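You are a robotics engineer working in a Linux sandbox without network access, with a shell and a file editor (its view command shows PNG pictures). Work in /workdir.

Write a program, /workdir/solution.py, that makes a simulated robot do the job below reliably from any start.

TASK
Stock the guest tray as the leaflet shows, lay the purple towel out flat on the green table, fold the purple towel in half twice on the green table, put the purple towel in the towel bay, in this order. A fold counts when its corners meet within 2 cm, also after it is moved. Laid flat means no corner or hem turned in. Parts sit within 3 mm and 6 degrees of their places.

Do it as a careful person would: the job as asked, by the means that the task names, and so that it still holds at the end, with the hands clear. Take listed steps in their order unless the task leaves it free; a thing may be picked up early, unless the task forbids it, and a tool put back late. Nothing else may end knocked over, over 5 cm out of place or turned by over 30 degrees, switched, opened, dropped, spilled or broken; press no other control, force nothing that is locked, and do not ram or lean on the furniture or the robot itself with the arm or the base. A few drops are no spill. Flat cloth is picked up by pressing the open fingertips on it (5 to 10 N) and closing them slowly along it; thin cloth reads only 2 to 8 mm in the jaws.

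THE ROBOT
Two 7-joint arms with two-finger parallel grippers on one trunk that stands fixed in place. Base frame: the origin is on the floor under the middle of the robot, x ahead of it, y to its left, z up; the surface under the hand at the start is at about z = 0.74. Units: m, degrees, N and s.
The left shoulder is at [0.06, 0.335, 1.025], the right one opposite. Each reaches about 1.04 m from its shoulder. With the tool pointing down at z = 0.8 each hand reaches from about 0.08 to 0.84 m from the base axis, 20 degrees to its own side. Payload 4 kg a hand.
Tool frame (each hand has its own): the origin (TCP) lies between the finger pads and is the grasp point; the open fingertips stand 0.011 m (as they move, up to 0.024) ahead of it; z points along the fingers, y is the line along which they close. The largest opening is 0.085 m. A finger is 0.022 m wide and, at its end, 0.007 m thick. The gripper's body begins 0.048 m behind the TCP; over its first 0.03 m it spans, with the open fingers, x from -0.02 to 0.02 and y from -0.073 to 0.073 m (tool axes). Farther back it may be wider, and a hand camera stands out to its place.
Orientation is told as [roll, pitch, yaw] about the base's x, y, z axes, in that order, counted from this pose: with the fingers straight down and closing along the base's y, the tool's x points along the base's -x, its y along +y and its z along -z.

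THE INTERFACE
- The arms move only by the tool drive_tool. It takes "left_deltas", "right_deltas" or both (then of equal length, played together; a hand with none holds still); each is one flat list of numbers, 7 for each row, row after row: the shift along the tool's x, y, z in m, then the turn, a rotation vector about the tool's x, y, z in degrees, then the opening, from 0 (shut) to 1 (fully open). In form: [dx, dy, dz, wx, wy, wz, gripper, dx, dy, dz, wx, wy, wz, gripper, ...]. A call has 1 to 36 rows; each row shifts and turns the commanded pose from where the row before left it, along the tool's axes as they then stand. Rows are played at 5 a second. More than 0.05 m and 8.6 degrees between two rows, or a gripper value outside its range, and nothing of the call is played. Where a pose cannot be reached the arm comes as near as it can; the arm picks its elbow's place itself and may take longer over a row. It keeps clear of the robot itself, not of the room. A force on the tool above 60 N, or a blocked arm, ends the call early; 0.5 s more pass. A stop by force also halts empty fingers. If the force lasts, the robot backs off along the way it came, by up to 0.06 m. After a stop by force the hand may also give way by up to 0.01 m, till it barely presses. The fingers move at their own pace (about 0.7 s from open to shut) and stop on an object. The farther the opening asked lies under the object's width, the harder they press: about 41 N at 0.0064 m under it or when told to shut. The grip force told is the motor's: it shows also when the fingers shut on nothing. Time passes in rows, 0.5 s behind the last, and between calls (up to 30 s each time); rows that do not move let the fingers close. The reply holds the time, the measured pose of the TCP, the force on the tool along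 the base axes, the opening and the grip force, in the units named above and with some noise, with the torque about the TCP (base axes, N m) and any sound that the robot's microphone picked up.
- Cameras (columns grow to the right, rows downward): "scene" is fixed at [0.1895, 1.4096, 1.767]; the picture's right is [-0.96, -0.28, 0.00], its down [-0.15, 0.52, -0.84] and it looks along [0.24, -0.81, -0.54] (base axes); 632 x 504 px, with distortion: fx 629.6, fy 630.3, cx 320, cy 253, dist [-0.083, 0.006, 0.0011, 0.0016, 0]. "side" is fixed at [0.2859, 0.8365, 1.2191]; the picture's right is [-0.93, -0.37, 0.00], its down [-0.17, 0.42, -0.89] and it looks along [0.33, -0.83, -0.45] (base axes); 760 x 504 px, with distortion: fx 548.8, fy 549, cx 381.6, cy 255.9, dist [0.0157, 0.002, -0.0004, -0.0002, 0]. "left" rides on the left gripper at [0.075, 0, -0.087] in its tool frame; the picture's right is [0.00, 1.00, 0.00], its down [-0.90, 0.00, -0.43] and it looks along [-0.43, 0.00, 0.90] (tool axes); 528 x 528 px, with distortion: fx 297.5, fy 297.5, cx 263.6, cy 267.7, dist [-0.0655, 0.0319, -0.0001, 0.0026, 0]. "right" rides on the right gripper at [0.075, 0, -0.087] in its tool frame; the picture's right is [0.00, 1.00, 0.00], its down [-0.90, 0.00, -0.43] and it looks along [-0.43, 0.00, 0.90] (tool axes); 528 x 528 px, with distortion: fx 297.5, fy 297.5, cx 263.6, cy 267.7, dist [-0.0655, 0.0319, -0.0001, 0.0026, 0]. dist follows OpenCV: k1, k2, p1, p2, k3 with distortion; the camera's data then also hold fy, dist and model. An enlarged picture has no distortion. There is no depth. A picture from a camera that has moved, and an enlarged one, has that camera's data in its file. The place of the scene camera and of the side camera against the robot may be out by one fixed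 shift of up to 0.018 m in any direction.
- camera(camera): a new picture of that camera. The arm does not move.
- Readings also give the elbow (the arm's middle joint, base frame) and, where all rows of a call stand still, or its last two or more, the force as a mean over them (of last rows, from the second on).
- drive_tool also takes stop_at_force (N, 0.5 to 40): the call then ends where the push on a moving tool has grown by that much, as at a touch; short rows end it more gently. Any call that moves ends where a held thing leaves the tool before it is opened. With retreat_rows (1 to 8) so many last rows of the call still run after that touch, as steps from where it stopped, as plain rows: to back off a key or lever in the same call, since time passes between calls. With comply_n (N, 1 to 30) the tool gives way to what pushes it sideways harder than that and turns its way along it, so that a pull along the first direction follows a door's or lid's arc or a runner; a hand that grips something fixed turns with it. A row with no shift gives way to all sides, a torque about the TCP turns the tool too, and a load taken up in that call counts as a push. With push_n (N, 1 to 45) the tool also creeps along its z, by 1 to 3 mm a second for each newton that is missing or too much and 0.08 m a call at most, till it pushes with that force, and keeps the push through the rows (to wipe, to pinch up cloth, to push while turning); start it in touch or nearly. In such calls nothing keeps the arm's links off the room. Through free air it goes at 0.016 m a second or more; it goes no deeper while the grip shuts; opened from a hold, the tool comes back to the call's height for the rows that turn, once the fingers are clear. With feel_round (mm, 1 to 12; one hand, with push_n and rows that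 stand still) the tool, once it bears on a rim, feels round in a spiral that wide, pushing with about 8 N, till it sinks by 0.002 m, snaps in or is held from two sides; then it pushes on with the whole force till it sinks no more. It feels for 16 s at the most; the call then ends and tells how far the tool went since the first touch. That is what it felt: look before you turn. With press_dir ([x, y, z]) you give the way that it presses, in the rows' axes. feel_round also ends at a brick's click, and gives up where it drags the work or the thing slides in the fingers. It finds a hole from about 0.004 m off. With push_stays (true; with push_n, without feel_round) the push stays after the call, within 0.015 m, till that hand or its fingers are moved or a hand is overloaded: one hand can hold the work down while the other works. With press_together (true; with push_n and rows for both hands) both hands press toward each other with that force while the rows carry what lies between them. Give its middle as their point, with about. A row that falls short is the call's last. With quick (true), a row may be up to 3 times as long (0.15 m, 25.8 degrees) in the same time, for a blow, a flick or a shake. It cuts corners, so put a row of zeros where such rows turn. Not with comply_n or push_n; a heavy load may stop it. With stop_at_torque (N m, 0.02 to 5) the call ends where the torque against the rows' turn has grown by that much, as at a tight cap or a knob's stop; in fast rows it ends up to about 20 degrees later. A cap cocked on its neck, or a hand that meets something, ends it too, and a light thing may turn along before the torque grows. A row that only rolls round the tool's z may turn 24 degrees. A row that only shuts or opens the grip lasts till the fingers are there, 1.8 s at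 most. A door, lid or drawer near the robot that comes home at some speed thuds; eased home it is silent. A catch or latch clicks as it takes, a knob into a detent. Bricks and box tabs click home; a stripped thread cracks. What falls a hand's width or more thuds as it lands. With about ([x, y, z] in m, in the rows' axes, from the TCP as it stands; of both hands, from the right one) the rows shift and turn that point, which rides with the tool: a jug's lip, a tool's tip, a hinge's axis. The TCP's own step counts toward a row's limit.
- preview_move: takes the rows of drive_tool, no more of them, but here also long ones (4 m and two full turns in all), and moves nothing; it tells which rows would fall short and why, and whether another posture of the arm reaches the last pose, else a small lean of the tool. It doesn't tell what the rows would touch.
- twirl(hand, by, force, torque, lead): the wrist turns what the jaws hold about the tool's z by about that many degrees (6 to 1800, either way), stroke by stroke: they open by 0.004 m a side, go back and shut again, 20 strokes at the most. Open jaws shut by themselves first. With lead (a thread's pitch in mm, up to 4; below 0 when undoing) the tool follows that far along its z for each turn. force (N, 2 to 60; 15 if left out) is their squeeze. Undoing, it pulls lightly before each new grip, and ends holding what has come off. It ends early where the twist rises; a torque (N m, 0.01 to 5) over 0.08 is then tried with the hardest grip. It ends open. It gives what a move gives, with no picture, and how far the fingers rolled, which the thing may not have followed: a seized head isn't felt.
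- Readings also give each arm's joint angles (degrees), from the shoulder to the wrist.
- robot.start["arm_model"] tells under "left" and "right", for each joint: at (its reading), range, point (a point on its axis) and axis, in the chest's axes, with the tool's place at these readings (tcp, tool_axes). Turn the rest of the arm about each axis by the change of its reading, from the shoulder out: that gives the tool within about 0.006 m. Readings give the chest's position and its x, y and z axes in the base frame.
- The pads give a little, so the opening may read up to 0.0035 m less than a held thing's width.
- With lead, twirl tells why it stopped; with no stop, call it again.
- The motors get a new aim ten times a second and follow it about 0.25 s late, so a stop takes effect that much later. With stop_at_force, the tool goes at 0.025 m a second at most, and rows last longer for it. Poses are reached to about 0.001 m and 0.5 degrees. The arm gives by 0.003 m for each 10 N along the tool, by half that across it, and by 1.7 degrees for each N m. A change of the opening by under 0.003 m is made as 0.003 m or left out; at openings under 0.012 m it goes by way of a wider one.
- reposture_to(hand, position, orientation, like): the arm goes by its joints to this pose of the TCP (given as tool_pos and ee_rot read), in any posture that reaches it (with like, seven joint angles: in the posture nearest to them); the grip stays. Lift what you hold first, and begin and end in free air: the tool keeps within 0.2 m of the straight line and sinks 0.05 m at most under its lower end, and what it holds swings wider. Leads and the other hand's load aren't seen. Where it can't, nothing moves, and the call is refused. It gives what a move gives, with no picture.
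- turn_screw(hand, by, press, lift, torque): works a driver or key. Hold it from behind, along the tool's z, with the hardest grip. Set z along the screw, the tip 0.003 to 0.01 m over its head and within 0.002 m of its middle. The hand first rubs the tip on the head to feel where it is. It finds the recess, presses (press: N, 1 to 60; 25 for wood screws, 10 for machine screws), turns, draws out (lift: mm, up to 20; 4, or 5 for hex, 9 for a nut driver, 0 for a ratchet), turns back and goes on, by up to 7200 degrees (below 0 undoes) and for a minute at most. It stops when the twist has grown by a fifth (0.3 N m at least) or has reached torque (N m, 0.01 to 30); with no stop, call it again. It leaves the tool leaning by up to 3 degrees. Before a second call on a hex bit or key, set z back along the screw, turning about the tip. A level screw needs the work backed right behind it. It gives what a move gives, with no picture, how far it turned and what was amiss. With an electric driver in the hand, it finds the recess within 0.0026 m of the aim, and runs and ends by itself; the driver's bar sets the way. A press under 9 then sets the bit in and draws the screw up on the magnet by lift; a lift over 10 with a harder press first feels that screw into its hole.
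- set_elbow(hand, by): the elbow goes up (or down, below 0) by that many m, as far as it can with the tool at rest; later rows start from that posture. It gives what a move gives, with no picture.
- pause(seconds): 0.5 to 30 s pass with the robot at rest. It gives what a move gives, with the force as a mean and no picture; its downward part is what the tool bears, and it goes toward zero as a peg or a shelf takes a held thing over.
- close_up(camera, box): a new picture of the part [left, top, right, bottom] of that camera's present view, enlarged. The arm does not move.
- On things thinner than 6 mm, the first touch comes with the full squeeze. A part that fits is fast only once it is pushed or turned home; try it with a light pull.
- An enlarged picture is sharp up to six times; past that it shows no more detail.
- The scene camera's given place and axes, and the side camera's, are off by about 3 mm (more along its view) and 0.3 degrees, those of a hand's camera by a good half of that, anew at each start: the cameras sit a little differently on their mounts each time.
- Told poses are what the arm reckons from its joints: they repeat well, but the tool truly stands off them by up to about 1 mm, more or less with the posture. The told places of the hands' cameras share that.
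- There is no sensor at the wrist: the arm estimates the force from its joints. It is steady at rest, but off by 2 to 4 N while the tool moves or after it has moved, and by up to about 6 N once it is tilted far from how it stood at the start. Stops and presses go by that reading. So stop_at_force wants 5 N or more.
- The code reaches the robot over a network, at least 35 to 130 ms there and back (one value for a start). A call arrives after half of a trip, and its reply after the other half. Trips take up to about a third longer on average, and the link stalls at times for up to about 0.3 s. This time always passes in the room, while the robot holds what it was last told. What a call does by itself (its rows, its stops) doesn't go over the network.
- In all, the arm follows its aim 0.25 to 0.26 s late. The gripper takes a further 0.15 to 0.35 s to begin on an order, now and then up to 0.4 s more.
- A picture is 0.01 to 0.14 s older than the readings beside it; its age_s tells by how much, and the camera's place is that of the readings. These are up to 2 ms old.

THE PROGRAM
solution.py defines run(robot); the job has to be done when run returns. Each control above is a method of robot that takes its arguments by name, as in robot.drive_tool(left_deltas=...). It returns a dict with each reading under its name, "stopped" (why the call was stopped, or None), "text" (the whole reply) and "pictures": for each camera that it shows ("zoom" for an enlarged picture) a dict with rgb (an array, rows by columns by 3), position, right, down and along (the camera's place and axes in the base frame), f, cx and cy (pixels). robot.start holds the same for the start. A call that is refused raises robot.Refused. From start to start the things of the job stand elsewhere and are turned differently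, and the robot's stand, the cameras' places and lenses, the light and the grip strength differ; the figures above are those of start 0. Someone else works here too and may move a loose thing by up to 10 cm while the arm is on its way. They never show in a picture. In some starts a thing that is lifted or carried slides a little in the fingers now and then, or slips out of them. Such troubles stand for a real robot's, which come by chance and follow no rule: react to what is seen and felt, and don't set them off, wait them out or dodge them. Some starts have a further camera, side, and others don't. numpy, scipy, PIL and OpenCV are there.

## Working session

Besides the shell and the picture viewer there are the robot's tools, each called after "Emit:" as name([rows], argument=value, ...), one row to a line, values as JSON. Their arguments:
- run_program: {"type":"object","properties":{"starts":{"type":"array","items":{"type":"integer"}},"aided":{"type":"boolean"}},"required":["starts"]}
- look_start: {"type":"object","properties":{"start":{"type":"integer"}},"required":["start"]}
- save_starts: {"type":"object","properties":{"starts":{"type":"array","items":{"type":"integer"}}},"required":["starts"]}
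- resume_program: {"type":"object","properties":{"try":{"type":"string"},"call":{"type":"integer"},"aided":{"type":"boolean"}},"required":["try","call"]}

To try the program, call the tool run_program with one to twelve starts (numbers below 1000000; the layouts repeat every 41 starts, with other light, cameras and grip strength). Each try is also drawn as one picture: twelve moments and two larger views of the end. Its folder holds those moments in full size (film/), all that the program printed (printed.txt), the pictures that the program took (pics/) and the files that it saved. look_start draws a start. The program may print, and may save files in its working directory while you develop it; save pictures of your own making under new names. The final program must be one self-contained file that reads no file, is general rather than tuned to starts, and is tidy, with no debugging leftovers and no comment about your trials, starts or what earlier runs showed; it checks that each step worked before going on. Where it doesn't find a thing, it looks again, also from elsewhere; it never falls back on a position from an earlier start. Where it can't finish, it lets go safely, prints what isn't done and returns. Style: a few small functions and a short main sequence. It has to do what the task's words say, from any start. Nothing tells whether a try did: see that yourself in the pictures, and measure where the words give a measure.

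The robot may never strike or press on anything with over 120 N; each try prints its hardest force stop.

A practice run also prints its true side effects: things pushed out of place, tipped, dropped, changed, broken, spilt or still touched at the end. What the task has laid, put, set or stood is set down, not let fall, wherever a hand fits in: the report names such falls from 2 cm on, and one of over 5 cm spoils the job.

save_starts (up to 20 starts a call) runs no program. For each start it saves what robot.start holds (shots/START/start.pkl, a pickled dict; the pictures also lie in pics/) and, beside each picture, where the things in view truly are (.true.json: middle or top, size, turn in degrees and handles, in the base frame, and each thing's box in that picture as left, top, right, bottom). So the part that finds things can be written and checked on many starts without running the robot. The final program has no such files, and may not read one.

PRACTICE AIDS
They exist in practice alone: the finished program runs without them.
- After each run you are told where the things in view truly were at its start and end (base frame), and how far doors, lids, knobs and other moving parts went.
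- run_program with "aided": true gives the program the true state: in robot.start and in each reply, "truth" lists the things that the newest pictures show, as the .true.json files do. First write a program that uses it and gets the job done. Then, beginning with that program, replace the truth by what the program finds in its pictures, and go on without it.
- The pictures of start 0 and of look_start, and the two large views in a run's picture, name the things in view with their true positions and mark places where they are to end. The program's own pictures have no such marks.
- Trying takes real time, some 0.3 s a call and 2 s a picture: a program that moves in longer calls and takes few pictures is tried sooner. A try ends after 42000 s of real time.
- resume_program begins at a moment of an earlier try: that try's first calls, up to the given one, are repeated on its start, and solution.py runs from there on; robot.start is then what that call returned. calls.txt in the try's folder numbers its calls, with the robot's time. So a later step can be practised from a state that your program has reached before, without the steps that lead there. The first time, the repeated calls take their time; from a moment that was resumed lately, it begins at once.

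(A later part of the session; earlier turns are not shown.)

Emit:
run_program(starts=[10,20,4,5,8,13], aided=true)

```text
start 10: the program ran to its end; ended at 108 s after 69 calls; force stops 0; side effects: guest towel is still touched; picture: runs/018_start10/film.png
truly, at the start (base frame, m): guest tray middle [0.731, -0.587, 0.753], turned 29.0 degrees; green rinsing cup middle [0.409, 0.241, 0.784], turned 68.0 degrees; green cup lid middle [0.501, 0.226, 0.761], turned -89.0 degrees; shampoo bottle middle [0.674, 0.116, 0.79], turned -89.0 degrees; body wash bottle middle [0.604, 0.114, 0.79], turned -89.0 degrees; white soap dish middle [0.42, 0.127, 0.756], turned -46.0 degrees; yellow soap bar middle [0.524, 0.127, 0.759], turned -89.0 degrees; toothbrush box middle [0.675, 0.251, 0.827], turned -89.0 degrees; toothbrush box middle [0.677, 0.191, 0.827], turned -89.0 degrees; purple towel middle [0.646, -0.116, 0.754], its own corners [[0.778, 0.001, 0.743], [0.534, 0.058, 0.744], [0.526, -0.233, 0.743], [0.722, -0.293, 0.758]], 63% lying open; green table top [0.77, -0.15, 0.74], turned -90.0 degrees; towel bay top [0.765, -0.649, 0.745], turned 29.0 degrees; grey parts board middle [0.557, 0.173, 0.753], turned -89.0 degrees
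truly, at the end (base frame, m): guest tray middle [0.731, -0.587, 0.753], turned 29.0 degrees; green rinsing cup middle [0.409, 0.241, 0.784], turned 68.0 degrees; green cup lid middle [0.501, 0.226, 0.761], turned -89.0 degrees; shampoo bottle middle [0.674, 0.116, 0.79], turned -89.0 degrees; body wash bottle middle [0.604, 0.114, 0.79], turned -89.0 degrees; white soap dish middle [0.42, 0.127, 0.756], turned -46.0 degrees; yellow soap bar middle [0.524, 0.127, 0.759], turned -89.0 degrees; toothbrush box middle [0.675, 0.251, 0.827], turned -89.0 degrees; toothbrush box middle [0.677, 0.191, 0.827], turned -89.0 degrees; purple towel middle [0.68, -0.674, 0.827], its own corners [[0.621, -0.618, 0.756], [0.629, -0.639, 0.787], [0.669, -0.619, 0.753], [0.655, -0.606, 0.761]], 12% lying open; green table top [0.77, -0.15, 0.74], turned -90.0 degrees; towel bay top [0.765, -0.649, 0.745], turned 29.0 degrees; grey parts board middle [0.557, 0.173, 0.753], turned -89.0 degrees
Not done: the right hand fell short

start 20: the program ran to its end; ended at 110 s after 74 calls; force stops 0; side effects: none; picture: runs/018_start20/film.png
truly, at the start (base frame, m): guest tray middle [0.583, -0.528, 0.753], turned -41.0 degrees; green rinsing cup middle [0.57, 0.322, 0.784], turned -94.0 degrees; green cup lid middle [0.48, 0.329, 0.761], turned -94.0 degrees; shampoo bottle middle [0.641, 0.201, 0.79], turned -94.0 degrees; body wash bottle middle [0.407, 0.26, 0.79], turned 80.0 degrees; white soap dish middle [0.367, 0.346, 0.754], turned 115.0 degrees; yellow soap bar middle [0.369, 0.209, 0.758], turned 6.0 degrees; toothbrush box middle [0.656, 0.336, 0.827], turned -94.0 degrees; toothbrush box middle [0.652, 0.276, 0.827], turned -94.0 degrees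; purple towel middle [0.548, -0.073, 0.754], its own corners [[0.697, 0.021, 0.743], [0.465, 0.117, 0.744], [0.411, -0.17, 0.743], [0.594, -0.26, 0.758]], 63% lying open; green table top [0.72, -0.1, 0.74], turned -90.0 degrees; towel bay top [0.537, -0.58, 0.745], turned -41.0 degrees; grey parts board middle [0.531, 0.27, 0.753], turned -94.0 degrees
truly, at the end (base frame, m): guest tray middle [0.583, -0.528, 0.753], turned -41.0 degrees; green rinsing cup middle [0.57, 0.322, 0.784], turned -94.0 degrees; green cup lid middle [0.48, 0.329, 0.761], turned -94.0 degrees; shampoo bottle middle [0.641, 0.201, 0.79], turned -94.0 degrees; body wash bottle middle [0.407, 0.26, 0.79], turned 80.0 degrees; white soap dish middle [0.367, 0.346, 0.754], turned 115.0 degrees; yellow soap bar middle [0.369, 0.209, 0.758], turned 6.0 degrees; toothbrush box middle [0.656, 0.336, 0.827], turned -94.0 degrees; toothbrush box middle [0.652, 0.276, 0.827], turned -94.0 degrees; purple towel middle [0.539, -0.582, 0.762], its own corners [[0.407, -0.593, 0.748], [0.534, -0.649, 0.776], [0.457, -0.595, 0.748], [0.432, -0.581, 0.748]], 26% lying open; green table top [0.72, -0.1, 0.74], turned -90.0 degrees; towel bay top [0.537, -0.58, 0.745], turned -41.0 degrees; grey parts board middle [0.531, 0.27, 0.753], turned -94.0 degrees

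start 4: the program ran to its end; ended at 103 s after 74 calls; force stops 0; side effects: none; picture: runs/018_start4/film.png
truly, at the start (base frame, m): guest tray middle [0.621, -0.445, 0.753], turned -69.0 degrees; green rinsing cup middle [0.562, 0.339, 0.784], turned -90.0 degrees; green cup lid middle [0.472, 0.338, 0.761], turned -90.0 degrees; shampoo bottle middle [0.642, 0.224, 0.79], turned -90.0 degrees; body wash bottle middle [0.572, 0.224, 0.79], turned -90.0 degrees; white soap dish middle [0.364, 0.195, 0.754], turned -160.0 degrees; yellow soap bar middle [0.492, 0.238, 0.759], turned -90.0 degrees; toothbrush box middle [0.647, 0.359, 0.827], turned -90.0 degrees; toothbrush box middle [0.647, 0.299, 0.827], turned -90.0 degrees; purple towel middle [0.604, -0.063, 0.754], its own corners [[0.746, 0.042, 0.743], [0.507, 0.121, 0.744], [0.474, -0.17, 0.743], [0.664, -0.246, 0.758]], 63% lying open; green table top [0.72, -0.05, 0.74], turned -90.0 degrees; towel bay top [0.556, -0.47, 0.745], turned -69.0 degrees; grey parts board middle [0.527, 0.283, 0.753], turned -90.0 degrees
truly, at the end (base frame, m): guest tray middle [0.621, -0.445, 0.753], turned -69.0 degrees; green rinsing cup middle [0.562, 0.339, 0.784], turned -90.0 degrees; green cup lid middle [0.472, 0.338, 0.761], turned -90.0 degrees; shampoo bottle middle [0.642, 0.224, 0.79], turned -90.0 degrees; body wash bottle middle [0.572, 0.224, 0.79], turned -90.0 degrees; white soap dish middle [0.364, 0.195, 0.754], turned -160.0 degrees; yellow soap bar middle [0.492, 0.238, 0.759], turned -90.0 degrees; toothbrush box middle [0.647, 0.359, 0.827], turned -90.0 degrees; toothbrush box middle [0.647, 0.299, 0.827], turned -90.0 degrees; purple towel middle [0.564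, -0.473, 0.769], its own corners [[0.556, -0.571, 0.755], [0.539, -0.554, 0.773], [0.55, -0.52, 0.752], [0.567, -0.568, 0.749]], 18% lying open; green table top [0.72, -0.05, 0.74], turned -90.0 degrees; towel bay top [0.556, -0.47, 0.745], turned -69.0 degrees; grey parts board middle [0.527, 0.283, 0.753], turned -90.0 degrees

start 5: the program ran to its end; ended at 106 s after 74 calls; force stops 0; side effects: none; picture: runs/018_start5/film.png
truly, at the start (base frame, m): guest tray middle [0.642, -0.515, 0.753], turned 14.0 degrees; green rinsing cup middle [0.568, 0.348, 0.784], turned -94.0 degrees; green cup lid middle [0.478, 0.355, 0.761], turned -94.0 degrees; shampoo bottle middle [0.639, 0.227, 0.79], turned -94.0 degrees; body wash bottle middle [0.569, 0.233, 0.79], turned -94.0 degrees; white soap dish middle [0.376, 0.197, 0.755], turned 112.0 degrees; yellow soap bar middle [0.491, 0.253, 0.759], turned -94.0 degrees; toothbrush box middle [0.654, 0.362, 0.827], turned -94.0 degrees; toothbrush box middle [0.65, 0.302, 0.827], turned -94.0 degrees; purple towel middle [0.581, -0.08, 0.754], its own corners [[0.712, 0.039, 0.743], [0.466, 0.093, 0.744], [0.463, -0.199, 0.743], [0.659, -0.255, 0.758]], 63% lying open; green table top [0.72, -0.05, 0.74], turned -90.0 degrees; towel bay top [0.659, -0.583, 0.745], turned 14.0 degrees; grey parts board middle [0.529, 0.296, 0.753], turned -94.0 degrees
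truly, at the end (base frame, m): guest tray middle [0.642, -0.515, 0.753], turned 14.0 degrees; green rinsing cup middle [0.568, 0.348, 0.784], turned -94.0 degrees; green cup lid middle [0.478, 0.355, 0.761], turned -94.0 degrees; shampoo bottle middle [0.639, 0.227, 0.79], turned -94.0 degrees; body wash bottle middle [0.569, 0.233, 0.79], turned -94.0 degrees; white soap dish middle [0.376, 0.197, 0.755], turned 112.0 degrees; yellow soap bar middle [0.491, 0.253, 0.759], turned -94.0 degrees; toothbrush box middle [0.654, 0.362, 0.827], turned -94.0 degrees; toothbrush box middle [0.65, 0.302, 0.827], turned -94.0 degrees; purple towel middle [0.65, -0.576, 0.766], its own corners [[0.553, -0.544, 0.751], [0.565, -0.553, 0.765], [0.58, -0.508, 0.748], [0.56, -0.531, 0.751]], 20% lying open; green table top [0.72, -0.05, 0.74], turned -90.0 degrees; towel bay top [0.659, -0.583, 0.745], turned 14.0 degrees; grey parts board middle [0.529, 0.296, 0.753], turned -94.0 degrees
truly, parts that move: brown carton front bottom flap turns from 90 (shut) to 0 (open) degrees: 0 at the start, 0 to 0 on the way, 0 at the end

start 8: the program ran to its end; ended at 106 s after 74 calls; force stops 0; side effects: none; picture: runs/018_start8/film.png
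truly, at the start (base frame, m): guest tray middle [0.616, -0.453, 0.753], turned -64.0 degrees; green rinsing cup middle [0.541, 0.354, 0.784], turned -84.0 degrees; green cup lid middle [0.364, 0.344, 0.761], turned -94.0 degrees; shampoo bottle middle [0.634, 0.249, 0.79], turned -84.0 degrees; body wash bottle middle [0.564, 0.241, 0.79], turned -84.0 degrees; white soap dish middle [0.398, 0.264, 0.756], turned -7.0 degrees; yellow soap bar middle [0.483, 0.247, 0.759], turned -84.0 degrees; toothbrush box middle [0.624, 0.384, 0.827], turned -84.0 degrees; toothbrush box middle [0.63, 0.324, 0.827], turned -84.0 degrees; purple towel middle [0.608, -0.024, 0.754], its own corners [[0.738, 0.095, 0.743], [0.493, 0.149, 0.744], [0.49, -0.143, 0.743], [0.687, -0.199, 0.758]], 63% lying open; green table top [0.72, -0.05, 0.74], turned -90.0 degrees; towel bay top [0.553, -0.484, 0.745], turned -64.0 degrees; grey parts board middle [0.513, 0.296, 0.753], turned -84.0 degrees; leaflet middle [0.855, 0.059, 0.873], turned -105.0 degrees
truly, at the end (base frame, m): guest tray middle [0.616, -0.453, 0.753], turned -64.0 degrees; green rinsing cup middle [0.541, 0.354, 0.784], turned -84.0 degrees; green cup lid middle [0.364, 0.344, 0.761], turned -94.0 degrees; shampoo bottle middle [0.634, 0.249, 0.79], turned -84.0 degrees; body wash bottle middle [0.564, 0.241, 0.79], turned -84.0 degrees; white soap dish middle [0.398, 0.264, 0.756], turned -7.0 degrees; yellow soap bar middle [0.483, 0.247, 0.759], turned -84.0 degrees; toothbrush box middle [0.624, 0.384, 0.827], turned -84.0 degrees; toothbrush box middle [0.63, 0.324, 0.827], turned -84.0 degrees; purple towel middle [0.537, -0.483, 0.766], its own corners [[0.515, -0.576, 0.748], [0.575, -0.508, 0.769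], [0.526, -0.498, 0.749], [0.534, -0.572, 0.763]], 21% lying open; green table top [0.72, -0.05, 0.74], turned -90.0 degrees; towel bay top [0.553, -0.484, 0.745], turned -64.0 degrees; grey parts board middle [0.513, 0.296, 0.753], turned -84.0 degrees

start 13: the program ran to its end; ended at 113 s after 74 calls; force stops 0; side effects: none; picture: runs/018_start13/film.png
truly, at the start (base frame, m): guest tray middle [0.686, -0.429, 0.753], turned 78.0 degrees; green rinsing cup middle [0.351, 0.398, 0.782], turned 171.0 degrees; green cup lid middle [0.462, 0.383, 0.761], turned -93.0 degrees; shampoo bottle middle [0.688, 0.241, 0.783], turned 0.0 degrees; body wash bottle middle [0.556, 0.263, 0.79], turned -93.0 degrees; white soap dish middle [0.371, 0.283, 0.756], turned -18.0 degrees; yellow soap bar middle [0.477, 0.282, 0.759], turned -93.0 degrees; toothbrush box middle [0.638, 0.394, 0.827], turned -93.0 degrees; toothbrush box middle [0.635, 0.334, 0.827], turned -93.0 degrees; purple towel middle [0.582, -0.002, 0.754], its own corners [[0.696, 0.133, 0.743], [0.446, 0.155, 0.744], [0.48, -0.135, 0.743], [0.682, -0.166, 0.758]], 62% lying open; green table top [0.72, 0.0, 0.74], turned -90.0 degrees; towel bay top [0.755, -0.443, 0.745], turned 78.0 degrees; grey parts board middle [0.514, 0.325, 0.753], turned -93.0 degrees; leaflet middle [0.867, 0.029, 0.873], turned -77.0 degrees
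truly, at the end (base frame, m): guest tray middle [0.686, -0.429, 0.753], turned 78.0 degrees; green rinsing cup middle [0.351, 0.398, 0.782], turned 171.0 degrees; green cup lid middle [0.462, 0.383, 0.761], turned -93.0 degrees; shampoo bottle middle [0.688, 0.241, 0.783], turned 0.0 degrees; body wash bottle middle [0.556, 0.263, 0.79], turned -93.0 degrees; white soap dish middle [0.371, 0.283, 0.756], turned -18.0 degrees; yellow soap bar middle [0.477, 0.282, 0.759], turned -93.0 degrees; toothbrush box middle [0.638, 0.394, 0.827], turned -93.0 degrees; toothbrush box middle [0.635, 0.334, 0.827], turned -93.0 degrees; purple towel middle [0.768, -0.419, 0.762], its own corners [[0.657, -0.489, 0.748], [0.706, -0.494, 0.755], [0.717, -0.473, 0.748], [0.673, -0.449, 0.748]], 28% lying open; green table top [0.72, 0.0, 0.74], turned -90.0 degrees; towel bay top [0.755, -0.443, 0.745], turned 78.0 degrees; grey parts board middle [0.514, 0.325, 0.753], turned -93.0 degrees
truly, parts that move: brown carton back bottom flap turns from 90 (shut) to 0 (open) degrees: 0 at the start, 0 to 0 on the way, 0 at the end; brown carton front bottom flap turns from 90 (shut) to 0 (open) degrees: 0 at the start, 0 to 0 on the way, 0 at the end; brown carton right bottom flap turns from 90 (shut) to 0 (open) degrees: -0 at the start, -0 to -0 on the way, -0 at the end
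```

```bash
cd /workdir && ls && wc -l src/*.py && cat src/h_towel.py
```

```text
build.sh
dev
pics
runs
shots
solution.py
src
start0
view
   93 src/a_geometry.py
  150 src/b_motion.py
  100 src/c_shapes.py
  278 src/d_vision.py
  179 src/e_scene.py
  197 src/f_planning.py
  211 src/g_parts.py
  281 src/h_towel.py
   50 src/y_dev.py
    1 src/y_var.py
   56 src/z_main.py
 1596 total

# ---------------------------------------------------------------- the towel

SIDE, LAYER = 0.317, 0.005
OUTSIDE = 0.004  # how far outside an edge the outer finger comes down
PACKET = Shape([prism(175, 60, 0, 0, 150)], [], None, 180)  # the folded towel, hanging from the jaws


@dataclass
class Outline:
    """The towel from above. Its corners run far left, near left, near right, far right."""
    corners: np.ndarray
    area: float

    @property
    def middle(self):
        return self.corners.mean(0)

    @property
    def lengths(self):
        return np.linalg.norm(self.corners - np.roll(self.corners, -1, axis=0), axis=1)

    def ends(self, side):
        return self.corners[side % 4], self.corners[(side + 1) % 4]

    def outward(self, side):
        first, last = self.ends(side)
        return np.cross(unit(last - first), Z)

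    def measures(self, depth, width, tolerance):
        """Whether it is a full rectangle of this size."""
        diagonals = np.linalg.norm(self.corners[:2] - self.corners[2:], axis=1)
        return (abs(self.lengths - (depth, width, depth, width)).max() < tolerance and np.ptp(diagonals) < 2 * tolerance
                and abs(self.area - depth * width) < tolerance * (depth + width))


LEFT, NEAR, RIGHT, FAR = range(4)


@dataclass
class Pinch:
    """One hand's hold on an edge of the towel: the outer finger comes down beside it, the inner one on it."""
    hand: Hand
    edge: np.ndarray
    outward: np.ndarray
    sense: int  # on which side the hand's camera is
    width: float
    layers: int = 1

    def tool(self, tips, outward=None, tilt=0):
        """The pose with the shut fingertips at this point."""
        outward = self.outward if outward is None else outward
        return backed(tool_pose(tips, heading(outward) + 90 * self.sense, np.cross(Z, outward) * tilt), tip_ahead(0))

    @property
    def flap(self):
        """How much of the towel comes to stand in the jaws."""
        return self.width - OUTSIDE

    @property
    def start(self):
        tilt = np.degrees(0.0035 * self.layers / self.width) if self.layers > 1 else 0
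        return self.tool(self.edge + self.outward * (OUTSIDE - self.width / 2) + Z * 0.003 * self.layers, tilt=tilt)


def trace(scene, views, layers):
    """The towel's outline in these views."""
    steps = np.arange(-0.3, 0.3, 0.0015)
    points = GRID[scene.towel].mean(0) + steps[:, None, None] * X + steps[:, None] * Y + Z * (0.002 + 0.004 * layers)
    patch = largest(overhead(views, [view.coloured(TOWEL_COLOUR) for view in views], points) > 0.6)
    if patch.sum() < 3000:
        raise Trouble('the towel is not to be seen')
    hull = cv2.approxPolyDP(cv2.convexHull(np.float32(points[patch][:, :2])), 0.001, True)[:, 0]
    corners = np.array(max(itertools.combinations(hull, 4), key=lambda four: cv2.contourArea(np.array(four))), float)
    corners = np.roll(corners, -corners.sum(1).argmax(), axis=0)
    return Outline(np.insert(corners, 2, TABLE, axis=1), patch.sum() * 0.0015 ** 2)


def look_at_towel(scene, layers):
    """Look down on the towel with both cameras."""
    for _ in range(2):
        if not scene.towel.any():
            raise Trouble('the towel is not to be seen')
        middle = GRID[scene.towel].mean(0)
        for hand in scene.arms.hands:
            over = tool_pose(flat(middle) + (0, 0.145 * hand.side, 1.06), 90 * hand.side)
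            travel(scene, hand, within_reach(hand, over), JAWS)
        scene.arms.play()
        views = [scene.look(hand) for hand in scene.arms.hands]
        scene.map_table(views)
        if scene.towel.any() and distance(GRID[scene.towel].mean(0), middle) < 0.06:
            break
    outline = trace(scene, views, layers)
    tnote('look', outline, views)  #dev
    return outline


def together(goals, stride=0.02):
    """Queue straight moves that the hands begin and end together."""
    rows = max(len(hand.path(hand.aim, hand.yaw, goal, stride)[0]) for hand, goal in goals.items())
    for hand, goal in goals.items():
        hand.go(goal, rows=rows)


def take(scene, pinches):
    """Press the open fingertips down, and draw the outer finger in while the inner one holds still."""
    for pinch in pinches:
        travel(scene, pinch.hand, backed(pinch.start, 0.06), pinch.width)
    scene.arms.play()
    for pinch in pinches:
        pinch.hand.arrive()
    together({pinch.hand: moved(pinch.start, 0.003 * Z) for pinch in pinches})
    scene.arms.play()
    for pinch in pinches:
        across = pinch.start[:3, 1] * np.sign(pinch.start[:3, 1] @ pinch.outward)
        for part in np.clip(np.arange(-1, 11) / 8, 0, 1):
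            pinch.hand.step(moved(pinch.hand.aim, -across * (pinch.hand.opening - pinch.width * (1 - part)) / 2), pinch.width * (1 - part))
    scene.arms.play(push_n=7)
    tnote('pinched', [(p.hand.name, p.hand.reading('width'), p.hand.reading('force'), np.round(p.hand.aim[:3, 3], 4), round((p.edge - place(p.hand.aim, 0.024 * Z)) @ p.outward, 4), p.hand.reading('joint angles')) for p in pinches])  #dev
    if any(pinch.hand.reading('width') < 0.0012 + 0.0012 * pinch.layers for pinch in pinches):
        raise Trouble('the fingers missed the towel')


def let_go(scene, hands, onward, width):
    """Open the jaws with the trailing finger held still, and stroke the flap over with it."""
    for hand in hands:
        for part in (1 / 4, 2 / 4, 3 / 4, 1):
            hand.step(moved(hand.aim, onward * width / 8), width * part)
        hand.shift(0.006 * Z + 0.025 * onward, stride=0.01).shift(0.07 * Z + 0.02 * onward, stride=0.02)
    scene.arms.play()
    tnote('let go')  #dev


def corner_pinches(scene, outline, side, inset, width):
    """Both hands' holds near the ends of the near or far hem."""
    ends = sorted(outline.ends(side), key=lambda corner: -corner[1])
    along, outward = unit(ends[0] - ends[1]), outline.outward(side)
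    return [Pinch(hand, end - along * inset * hand.side, outward, hand.side * int(np.sign(outward[0])), width)
            for hand, end in zip(scene.arms.hands, ends)]


def flat_spot(scene):
    """The pose of the square of table where the spread towel has most room and both hands reach it."""
    free = scene.table > 0
    for thing in (scene.tray, scene.board, scene.leaflet):
        free = free & ~np.asarray(thing.covers(GRID))
    room = np.minimum(ndimage.distance_transform_edt(free) * CELL, 0.035)
    room += 0.1 * np.minimum(ndimage.distance_transform_edt(~scene.tray.covers(GRID)) * CELL, 0.1)
    middles, best = GRID[::2, ::2].reshape(-1, 3), (-np.inf, None)
    square = np.array([turn(Z, yaw) @ (0.5, at, 0) for yaw in range(0, 360, 90) for at in np.arange(-0.5, 0.5, 0.1)]) * SIDE
    for yaw in range(-20, 21, 5):
        cells = (middles[:, None] + square @ turn(Z, yaw).T - GRID[0, 0])[..., 1::-1] / CELL
        worth = sample(np.float32(room), cells).min(1) - 1e-4 * abs(yaw) - 0.02 * middles[:, 0]
        for hand in scene.arms.hands:
            far, near = (np.linalg.norm(flat(middles + turn(Z, yaw) @ (ahead, 0.13 * hand.side, 0) - hand.shoulder), axis=1)
                         for ahead in (0.14, -0.12))
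            worth -= np.maximum(far - 0.7, 0) + np.maximum(0.29 - near, 0)
        best = max(best, (worth.max(), pose(middles[worth.argmax()], turn(Z, yaw))), key=lambda entry: entry[0])
    note('flat spot', round(best[0], 4), show(best[1]))  #dev
    return best[1]


def lay_flat(scene, outline):
    """Lift the towel by its near corners till it hangs straight, and draw it out over the table."""
    spot, inset = flat_spot(scene), 0.035
    pinches = corner_pinches(scene, outline, NEAR, inset - 0.007, 0.052)
    take(scene, pinches)
    hanging = SIDE - pinches[0].flap - 0.008

    def carry(ahead, height):
        together({pinch.hand: pinch.tool(place(spot, (ahead, (SIDE / 2 - inset) * pinch.hand.side, height)),
                                         -spot[:3, 0], tilt=75 * height) for pinch in pinches}, 0.025)

    together({pinch.hand: moved(pinch.hand.aim, 0.03 * Z) for pinch in pinches}, 0.01)
    carry(place(inverse(spot), outline.middle)[0], hanging + 0.045)
    carry(SIDE / 2 - 0.01, hanging + 0.045)
    scene.arms.play()
    tnote('hanging')  #dev
    for angle in np.radians(np.arange(1, 11) * 9):
        carry(SIDE / 2 - 0.01 - (hanging - 0.03) * (angle / np.pi + np.sin(angle) / 2), 0.018 + (hanging + 0.025) * (0.5 - angle / np.pi + np.cos(angle) / 2))
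    carry(SIDE / 2 - hanging, 0.012)
    scene.arms.play()
    tnote('laid')  #dev
    let_go(scene, scene.arms.hands, -spot[:3, 0], 0.04)


def turn_over(scene, pinches, targets, height):
    """Carry the pinched edge in an arc, till the fingertips stand over the targets at this height."""
    starts = [place(pinch.hand.aim, tip_ahead(0) * Z) for pinch in pinches]
    for angle in np.linspace(0, np.pi, 17)[1:]:
        rise = Z * (0.1 * np.sin(angle) + height * angle / np.pi)
        together({pinch.hand: pinch.tool(start + (target - start) * (1 - np.cos(angle)) / 2 + rise)
                  for pinch, start, target in zip(pinches, starts, targets)}, 0.04)
    scene.arms.play()
    tnote('turned')  #dev


def fold_toward(scene, outline):
    """The first fold: both hands lay the far hem on the near one."""
    angle, bite = DEV['v']['angle'], DEV['v']['bite']
    pinches, targets, onward = [], [], outline.outward(NEAR)
    ahead = outline.outward(FAR)
    for hand, corner in zip(scene.arms.hands, outline.corners[[0, 3]]):
        aside = np.cross(Z, ahead) * hand.side
        outward = turn(Z, angle * hand.side) @ ahead
        edge = corner - {0: 0.016 * aside, 45: 0 * aside, 90: 0.011 * ahead}[angle]
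        pinches.append(Pinch(hand, edge, outward, hand.side if angle < 60 else -hand.side, bite))
    take(scene, pinches)
    tips = [place(pinch.hand.aim, tip_ahead(0) * Z) for pinch in pinches]
    middle, near = outline.corners[[0, 3]].mean(0), outline.corners[1:3].mean(0)
    for pinch, tip in zip(pinches, tips):
        back, aside = (middle - tip) @ ahead, (tip - middle) @ np.cross(Z, ahead)
        targets.append(near - onward * (back + 0.006) + np.cross(onward, Z) * (aside + 0.003 * pinch.hand.side - DEV['v']['skew']))
    note('targets', np.round(targets, 3).tolist())  #dev
    turn_over(scene, pinches, targets, 0.016)
    let_go(scene, scene.arms.hands, onward, 0.04)


def ease(obstacles, pinch, tools):
    """How well a hand gets to these poses: clear of everything, and well within its reach."""
    if not all(pinch.hand.reaches(tool) for tool in tools):
        return -np.inf
    points = hand_points(round(1000 * pinch.width))
    gap = min(min(obstacles.gaps(place(tool, points))[1:], default=1) for tool in tools)
    _, spans, _, _, windings = zip(*map(pinch.hand.posture, tools))
    return min(gap, 0.02) - 0.1 * max(max(spans) - 0.66, 0) - 1e-4 * max(np.abs(windings).max() - 120, 0)


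def step_aside(scene, hand):
    park(scene, next(other for other in scene.arms.hands if other is not hand))


def fold_across(scene, outline):
    """The second fold: one hand lays the left end on the right one."""
    edge, end = (np.mean(outline.ends(side), axis=0) for side in (LEFT, RIGHT))
    outward = unit(edge - end)
    options = [Pinch(hand, edge, outward, sense, DEV['v']['bite2'], 2) for hand in scene.arms.hands for sense in (1, -1)]
    target = end + outward * (options[0].flap + DEV['v']['beyond'])
    obstacles = Obstacles(scene)
    pinch = max(options, key=lambda option: ease(obstacles, option, [option.start, option.tool(target + 0.03 * Z)]))
    step_aside(scene, pinch.hand)
    take(scene, [pinch])
    turn_over(scene, [pinch], [target], 0.028)
    let_go(scene, [pinch.hand], -outward, 0.05)


def stow(scene, outline):
    """Take the folded towel by its spine, and lay it into the bay with the hems trailing."""
    bay = place(scene.tray.frame, np.array([*BAY, 5]) / 1000)
    hand, obstacles = scene.arms.right, Obstacles(scene)
    options = []
    for sense, quarter in itertools.product((1, -1), range(4)):
        pinch = Pinch(hand, np.mean(outline.ends(LEFT), axis=0), outline.outward(LEFT), sense, 0.06, 4)
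        outward, hanging = scene.tray.frame[:3, :3] @ turn(Z, 90 * quarter) @ X, 0.165 - pinch.flap
        tips = [bay + outward * (hanging * np.sin(angle) - 0.08 + 0.015 * np.cos(angle)) + Z * (0.028 + (hanging - 0.01) * np.cos(angle))
                for angle in np.radians(np.arange(0, 91, 10))]
        way = [pinch.tool(point, outward) for point in tips]
        turning = abs(hand.unwound(way[0]) - hand.unwound(pinch.start))
        options.append((ease(obstacles, pinch, [pinch.start, *way[::3]]) - 2e-5 * turning, pinch, outward, way))
    note('stow options', [round(o[0], 4) for o in options])  #dev
    _, pinch, outward, way = max(options, key=lambda option: option[0])
    step_aside(scene, hand)
    take(scene, [pinch])
    hand.go(pinch.tool(outline.middle + 0.03 * pinch.outward + 0.08 * Z), stride=0.02)
    hand.go(pinch.tool(outline.middle + 0.15 * Z), stride=0.02).play()
    tnote('lifted')  #dev
    hand.load, hand.held = Thing('towel', PACKET), np.eye(4)
    towel, scene.towel = scene.towel, np.zeros_like(scene.towel)
    travel(scene, hand, way[0]).play()
    tnote('over')  #dev
    for tool in way[1:]:
        hand.go(tool, stride=0.02)
    hand.play()
    tnote('in')  #dev
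    hand.load = None
    let_go(scene, [hand], 0.3 * outward, 0.05)
    travel(scene, hand, within_reach(hand, pinch.tool(bay + 0.25 * Z, outward)), JAWS).play()
    view = scene.look(hand)
    scene.map_table([view])
    tnote('stowed', trace(scene, [view], 4), [view])  #dev
    note('bay', show(scene.tray.frame @ pose(np.array([*BAY, 5]) / 1000)), 'outward', np.round(outward, 2))  #dev
```

```bash
cd /workdir && cat src/z_main.py src/y_dev.py src/y_var.py && cat dev/tl.sh dev/ts.py dev/var.py
```

```text
# ---------------------------------------------------------------- the job

def recover(scene):
    """Put down what is held, lift both hands clear and look at everything afresh."""
    for hand in scene.arms.hands:
        hand.resume()
    for hand in scene.arms.hands:
        if hand.load and hand.reading('grip_force') > 5 and hand.reading('width') > hand.opening + 0.001:
            hand.shift(0.03 * Z).play()
            spot = next(relay_spots(scene, hand.load))
            set_down(scene, hand, pose(spot, turn(Z, heading((hand.aim @ hand.held)[:3, 0]))))
        else:
            if hand.load:
                hand.load.frame, hand.load.lost, hand.load = None, True, None
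            hand.grip(hand.reading('width') + PUT_ROOM)
            hand.go(within_reach(hand, backed(hand.aim, 0.05 if hand.aim[2, 3] < 1 else 0)), stride=0.02)
        hand.play()
    views = []
    for spots in LOOKOUTS:
        for hand, spot in zip(scene.arms.hands, spots):
            travel(scene, hand, scene.lookout(hand, spot), JAWS)
        scene.arms.play()
        views += [scene.look(hand) for hand in scene.arms.hands]
    scene.survey(views)


def persist(scene, step, *arguments):
    """Do a step; after trouble, recover and try it again."""
    for attempt in range(4):
        try:
            if attempt:
                recover(scene)
            return step(scene, *arguments)
        except Trouble as trouble:
            print(f'Trouble: {trouble}')
            note('Trouble:', trouble); dump(scene)  #dev
    raise Trouble('too many attempts')


def run(robot):
    scene = Scene(Arms(robot))
    watch(scene); DEV['v'] = {**DEV['v'], **VARIANTS.get(tuple(robot.start['left_tool_pos']), {})}; note(DEV['v'])  #dev
    try:
        scene.settle_in()
        dump(scene)  #dev
        for part in scene.parts:
            if DEV['only'] == 'towel': break  #dev
            persist(scene, stock, part)
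        lay_flat(scene, look_at_towel(scene, 1))
        fold_toward(scene, look_at_towel(scene, 1))
        fold_across(scene, look_at_towel(scene, 2))
        stow(scene, look_at_towel(scene, 4))
    except Trouble as trouble:
        print(f'Not done: {trouble}')
    note('end')  #dev
import time, pickle  #dev
DEV = {'n': 0, 't0': time.time(), 'scene': None, 'last': {}}  #dev
def show(T):  #dev
    return '%s yaw %.1f tilt %.1f' % (np.round(T[:3, 3] * 1000, 1), heading(T[:3, 0]), angle_between(T[:3, 2], Z))  #dev
def note(*a):  #dev
    s = DEV['scene']  #dev
    if s: print('[%d %.0f %.0f]' % (DEV['n'], s.arms.latest['clock'], time.time() - DEV['t0']), *a, file=open('log.txt', 'a'), flush=True)  #dev
def watch(scene):  #dev
    DEV['scene'] = scene; call = scene.arms.call  #dev
    def spy(control, **k):  #dev
        DEV['n'] += 1; r = call(control, **k)  #dev
        if control == 'camera': DEV['shot'] = r['pictures'][k['camera']]  #dev
        for t in r.get('truth') or []:  #dev
            if 'centre' in t:  #dev
                old = DEV['last'].setdefault(t['name'], []); held = [h.load.name for h in scene.arms.hands if h.load]  #dev
                if old and min(distance(o, t['centre']) for o in old) > 0.01 and not held and DEV['n'] > 3 and 'towel' not in t['name']: note('TRUTH moved', t['name'], t['centre'], t.get('yaw'), t.get('tilt'))  #dev
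                old.append(t['centre'])  #dev
        DEV['truth'] = r.get('truth') or DEV.get('truth')  #dev
        return r  #dev
    scene.arms.call = spy  #dev
def truly(scene, part, frame):  #dev
    m = place(frame, part.shape.middle); ts = [t for t in DEV.get('truth') or [] if 'centre' in t and 'size' in t and abs(t['size'][0] - part.shape.size[0]) < 0.0016 and abs(t['size'][2] - part.shape.size[2]) < 0.002]  #dev
    if not ts: return ''  #dev
    t = min(ts, key=lambda t: distance(m, t['centre'])); return 'TRUE err %s yaw %s tilt %s z %s' % (np.round((m - t['centre']) * 1000, 1), t['yaw'], t['tilt'], t['centre'][2])  #dev
def keep(view, name, items):  #dev
    s = DEV['scene']  #dev
    pickle.dump(dict(truth=DEV.get('truth'), widths={h.name: h.reading('width') for h in s.arms.hands}, rgb=np.uint8(np.clip(view.rgb * 200, 0, 255)), position=view.position, matrix=view.matrix, free=np.packbits(view.free), items=[([k for k, v in globals().items() if v is a][0], b) for a, b in items], held={h.name: h.held for h in s.arms.hands}, tools={h.name: h.measured() for h in s.arms.hands}), open('v%03d_%s.pkl' % (DEV['n'], name.replace(' ', '')), 'wb'))  #dev
def rel(F, E, axes):  #dev
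    return '%s r%s' % (np.round((F[:3, 3] - E[:3, 3]) @ axes * 1000, 1), np.round(rotvec(F[:3, :3] @ E[:3, :3].T) @ axes, 1))  #dev
def dump(scene):  #dev
    pickle.dump(dict(latest={k: v for k, v in scene.arms.latest.items() if k != 'pictures'}, things=[(t.name, t.frame, t.lost, getattr(t, 'seated', None)) for t in [scene.tray, scene.board, scene.leaflet, *scene.parts]], holders=[t.frame for t in scene.holders], maps=[np.packbits(m > 0) for m in (scene.table, scene.bare, scene.towel)], mounts={h.name: m for h, m in scene.mounts.items()}, balances={h.name: m for h, m in scene.balances.items()}), open('s%03d.pkl' % DEV['n'], 'wb'))  #dev
DEV.update(only='towel', film=True, v=dict(skew=0.0, beyond=0.011, angle=0, bite=0.042, bite2=0.05))  #dev
def tnote(tag, what=None, views=None):  #dev
    s = DEV['scene']  #dev
    if not s: return  #dev
    if DEV['film'] and not views:  #dev
        p = s.arms.robot.start['pictures']; cam = 'side' if 'side' in p else 'scene'; p = p[cam]  #dev
        low = min(s.arms.hands, key=lambda h: h.aim[2, 3]).aim[:3, 3]; c = np.array([p['right'], p['down'], p['along']]) @ (low - (0, 0, 0.04) - p['position'])  #dev
        u, v, h = p['f'] * c[0] / c[2] + p['cx'], p['f'] * c[1] / c[2] + p['cy'], p['f'] * 0.15 / c[2]; H, W = p['rgb'].shape[:2]  #dev
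        with suppress(Trouble): cv2.imwrite('t%03d_%s.jpg' % (DEV['n'], tag.replace(' ', '')), cv2.resize(s.arms.call('close_up', camera=cam, box=[int(max(0, u - 1.3 * h)), int(max(0, v - h)), int(min(W, u + 1.3 * h)), int(min(H, v + h))])['pictures']['zoom']['rgb'][..., 2::-1], (416, 320), interpolation=cv2.INTER_AREA))  #dev
    t = [t for t in DEV.get('truth') or [] if t['name'] == 'purple towel' and 'own_corners' in t]  #dev
    note('TOWEL', tag, *([np.int32(np.round(what.corners[:, :2] * 1000)).tolist(), np.int32(what.lengths * 1000), round(what.area, 4)] if views else [what or '']))  #dev
    if t: note('   true', np.int32(np.round(np.array(t[0]['own_corners']) * 1000)).tolist(), t[0]['lies_open'], t[0]['top_z'])  #dev
    if views:  #dev
        c = what.middle; g = c + np.arange(0.2, -0.2, -0.001)[:, None, None] * X + np.arange(0.2, -0.2, -0.001)[:, None] * Y + 0.01 * Z  #dev
        im = np.uint8(np.clip(overhead(views, [v.rgb * v.free[..., None] for v in views], g[..., None, :].repeat(1, 2)[:, :, 0]) if 0 else sum(sample(v.rgb * v.free[..., None], v.project(g)) for v in views) / np.maximum(sum(v.sees(g) * 1.0 for v in views), 1)[..., None], 0, 1) * 255).copy()  #dev
        px = lambda q: (int(200 - (q[1] - c[1]) * 1000), int(200 - (q[0] - c[0]) * 1000))  #dev
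        for q in what.corners: cv2.circle(im, px(q), 3, (255, 255, 0), 1)  #dev
        for q in (t[0]['own_corners'] if t else []): cv2.circle(im, px(q), 2, (255, 0, 0), -1)  #dev
        cv2.imwrite('t%03d_%s.jpg' % (DEV['n'], tag), im[..., ::-1])  #dev
VARIANTS = {(0.529, 0.1248, 0.996): {'angle': 45, 'bite': 0.05}, (0.4515, 0.0861, 1.0915): {'angle': 90, 'bite': 0.042}, (0.4335, 0.1542, 1.0772): {'angle': 0, 'bite': 0.042}, (0.5126, 0.1796, 1.0013): {'angle': 0, 'bite': 0.032, 'bite2': 0.04}, (0.5008, 0.2107, 1.0235): {'angle': 45, 'bite': 0.044, 'bite2': 0.04}, (0.5072, 0.1943, 1.0436): {'angle': 90, 'bite': 0.036}}  #dev
#!/bin/bash
# compact towel log
for d in "$@"; do echo "## $d"; grep -v "update\|elbow\|   ->" $d/log.txt | sed 's/np.float64//g; s/array//g; s/, \[[-0-9., ]*\])/)/g; s/\[[0-9]* [0-9]* [0-9]*\] *//; s/TOWEL //' | awk '/^true/{printf " | %s", substr($0,6); next}{printf "\n%s",$0}END{print ""}' | sed 's/, /,/g' | cut -c1-260; done
# sheet of towel dev pictures: python3 dev/ts.py cols files...
import sys; sys.path.insert(0,'/workdir/dev')
from common import *
ims=[]
for f in sys.argv[2:]:
    im=cv2.imread(f)[...,::-1]; s=min(1,416/im.shape[1],330/im.shape[0]); im=np.ascontiguousarray(cv2.resize(im,None,fx=s,fy=s,interpolation=cv2.INTER_AREA))
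    cv2.putText(im,f.split('start')[1][:-4],(3,14),0,0.5,(255,0,0),2); ims.append(im)
sheet(ims,int(sys.argv[1]),'/workdir/view/a.png')
# python3 dev/var.py '{start: {param: value}}' -> src/y_var.py
import sys; sys.path.insert(0,'/workdir/dev')
from common import load
V=eval(sys.argv[1]); open('/workdir/src/y_var.py','w').write('VARIANTS = %r  #dev\n'%{tuple(load(s)['left_tool_pos']):v for s,v in V.items()})
```

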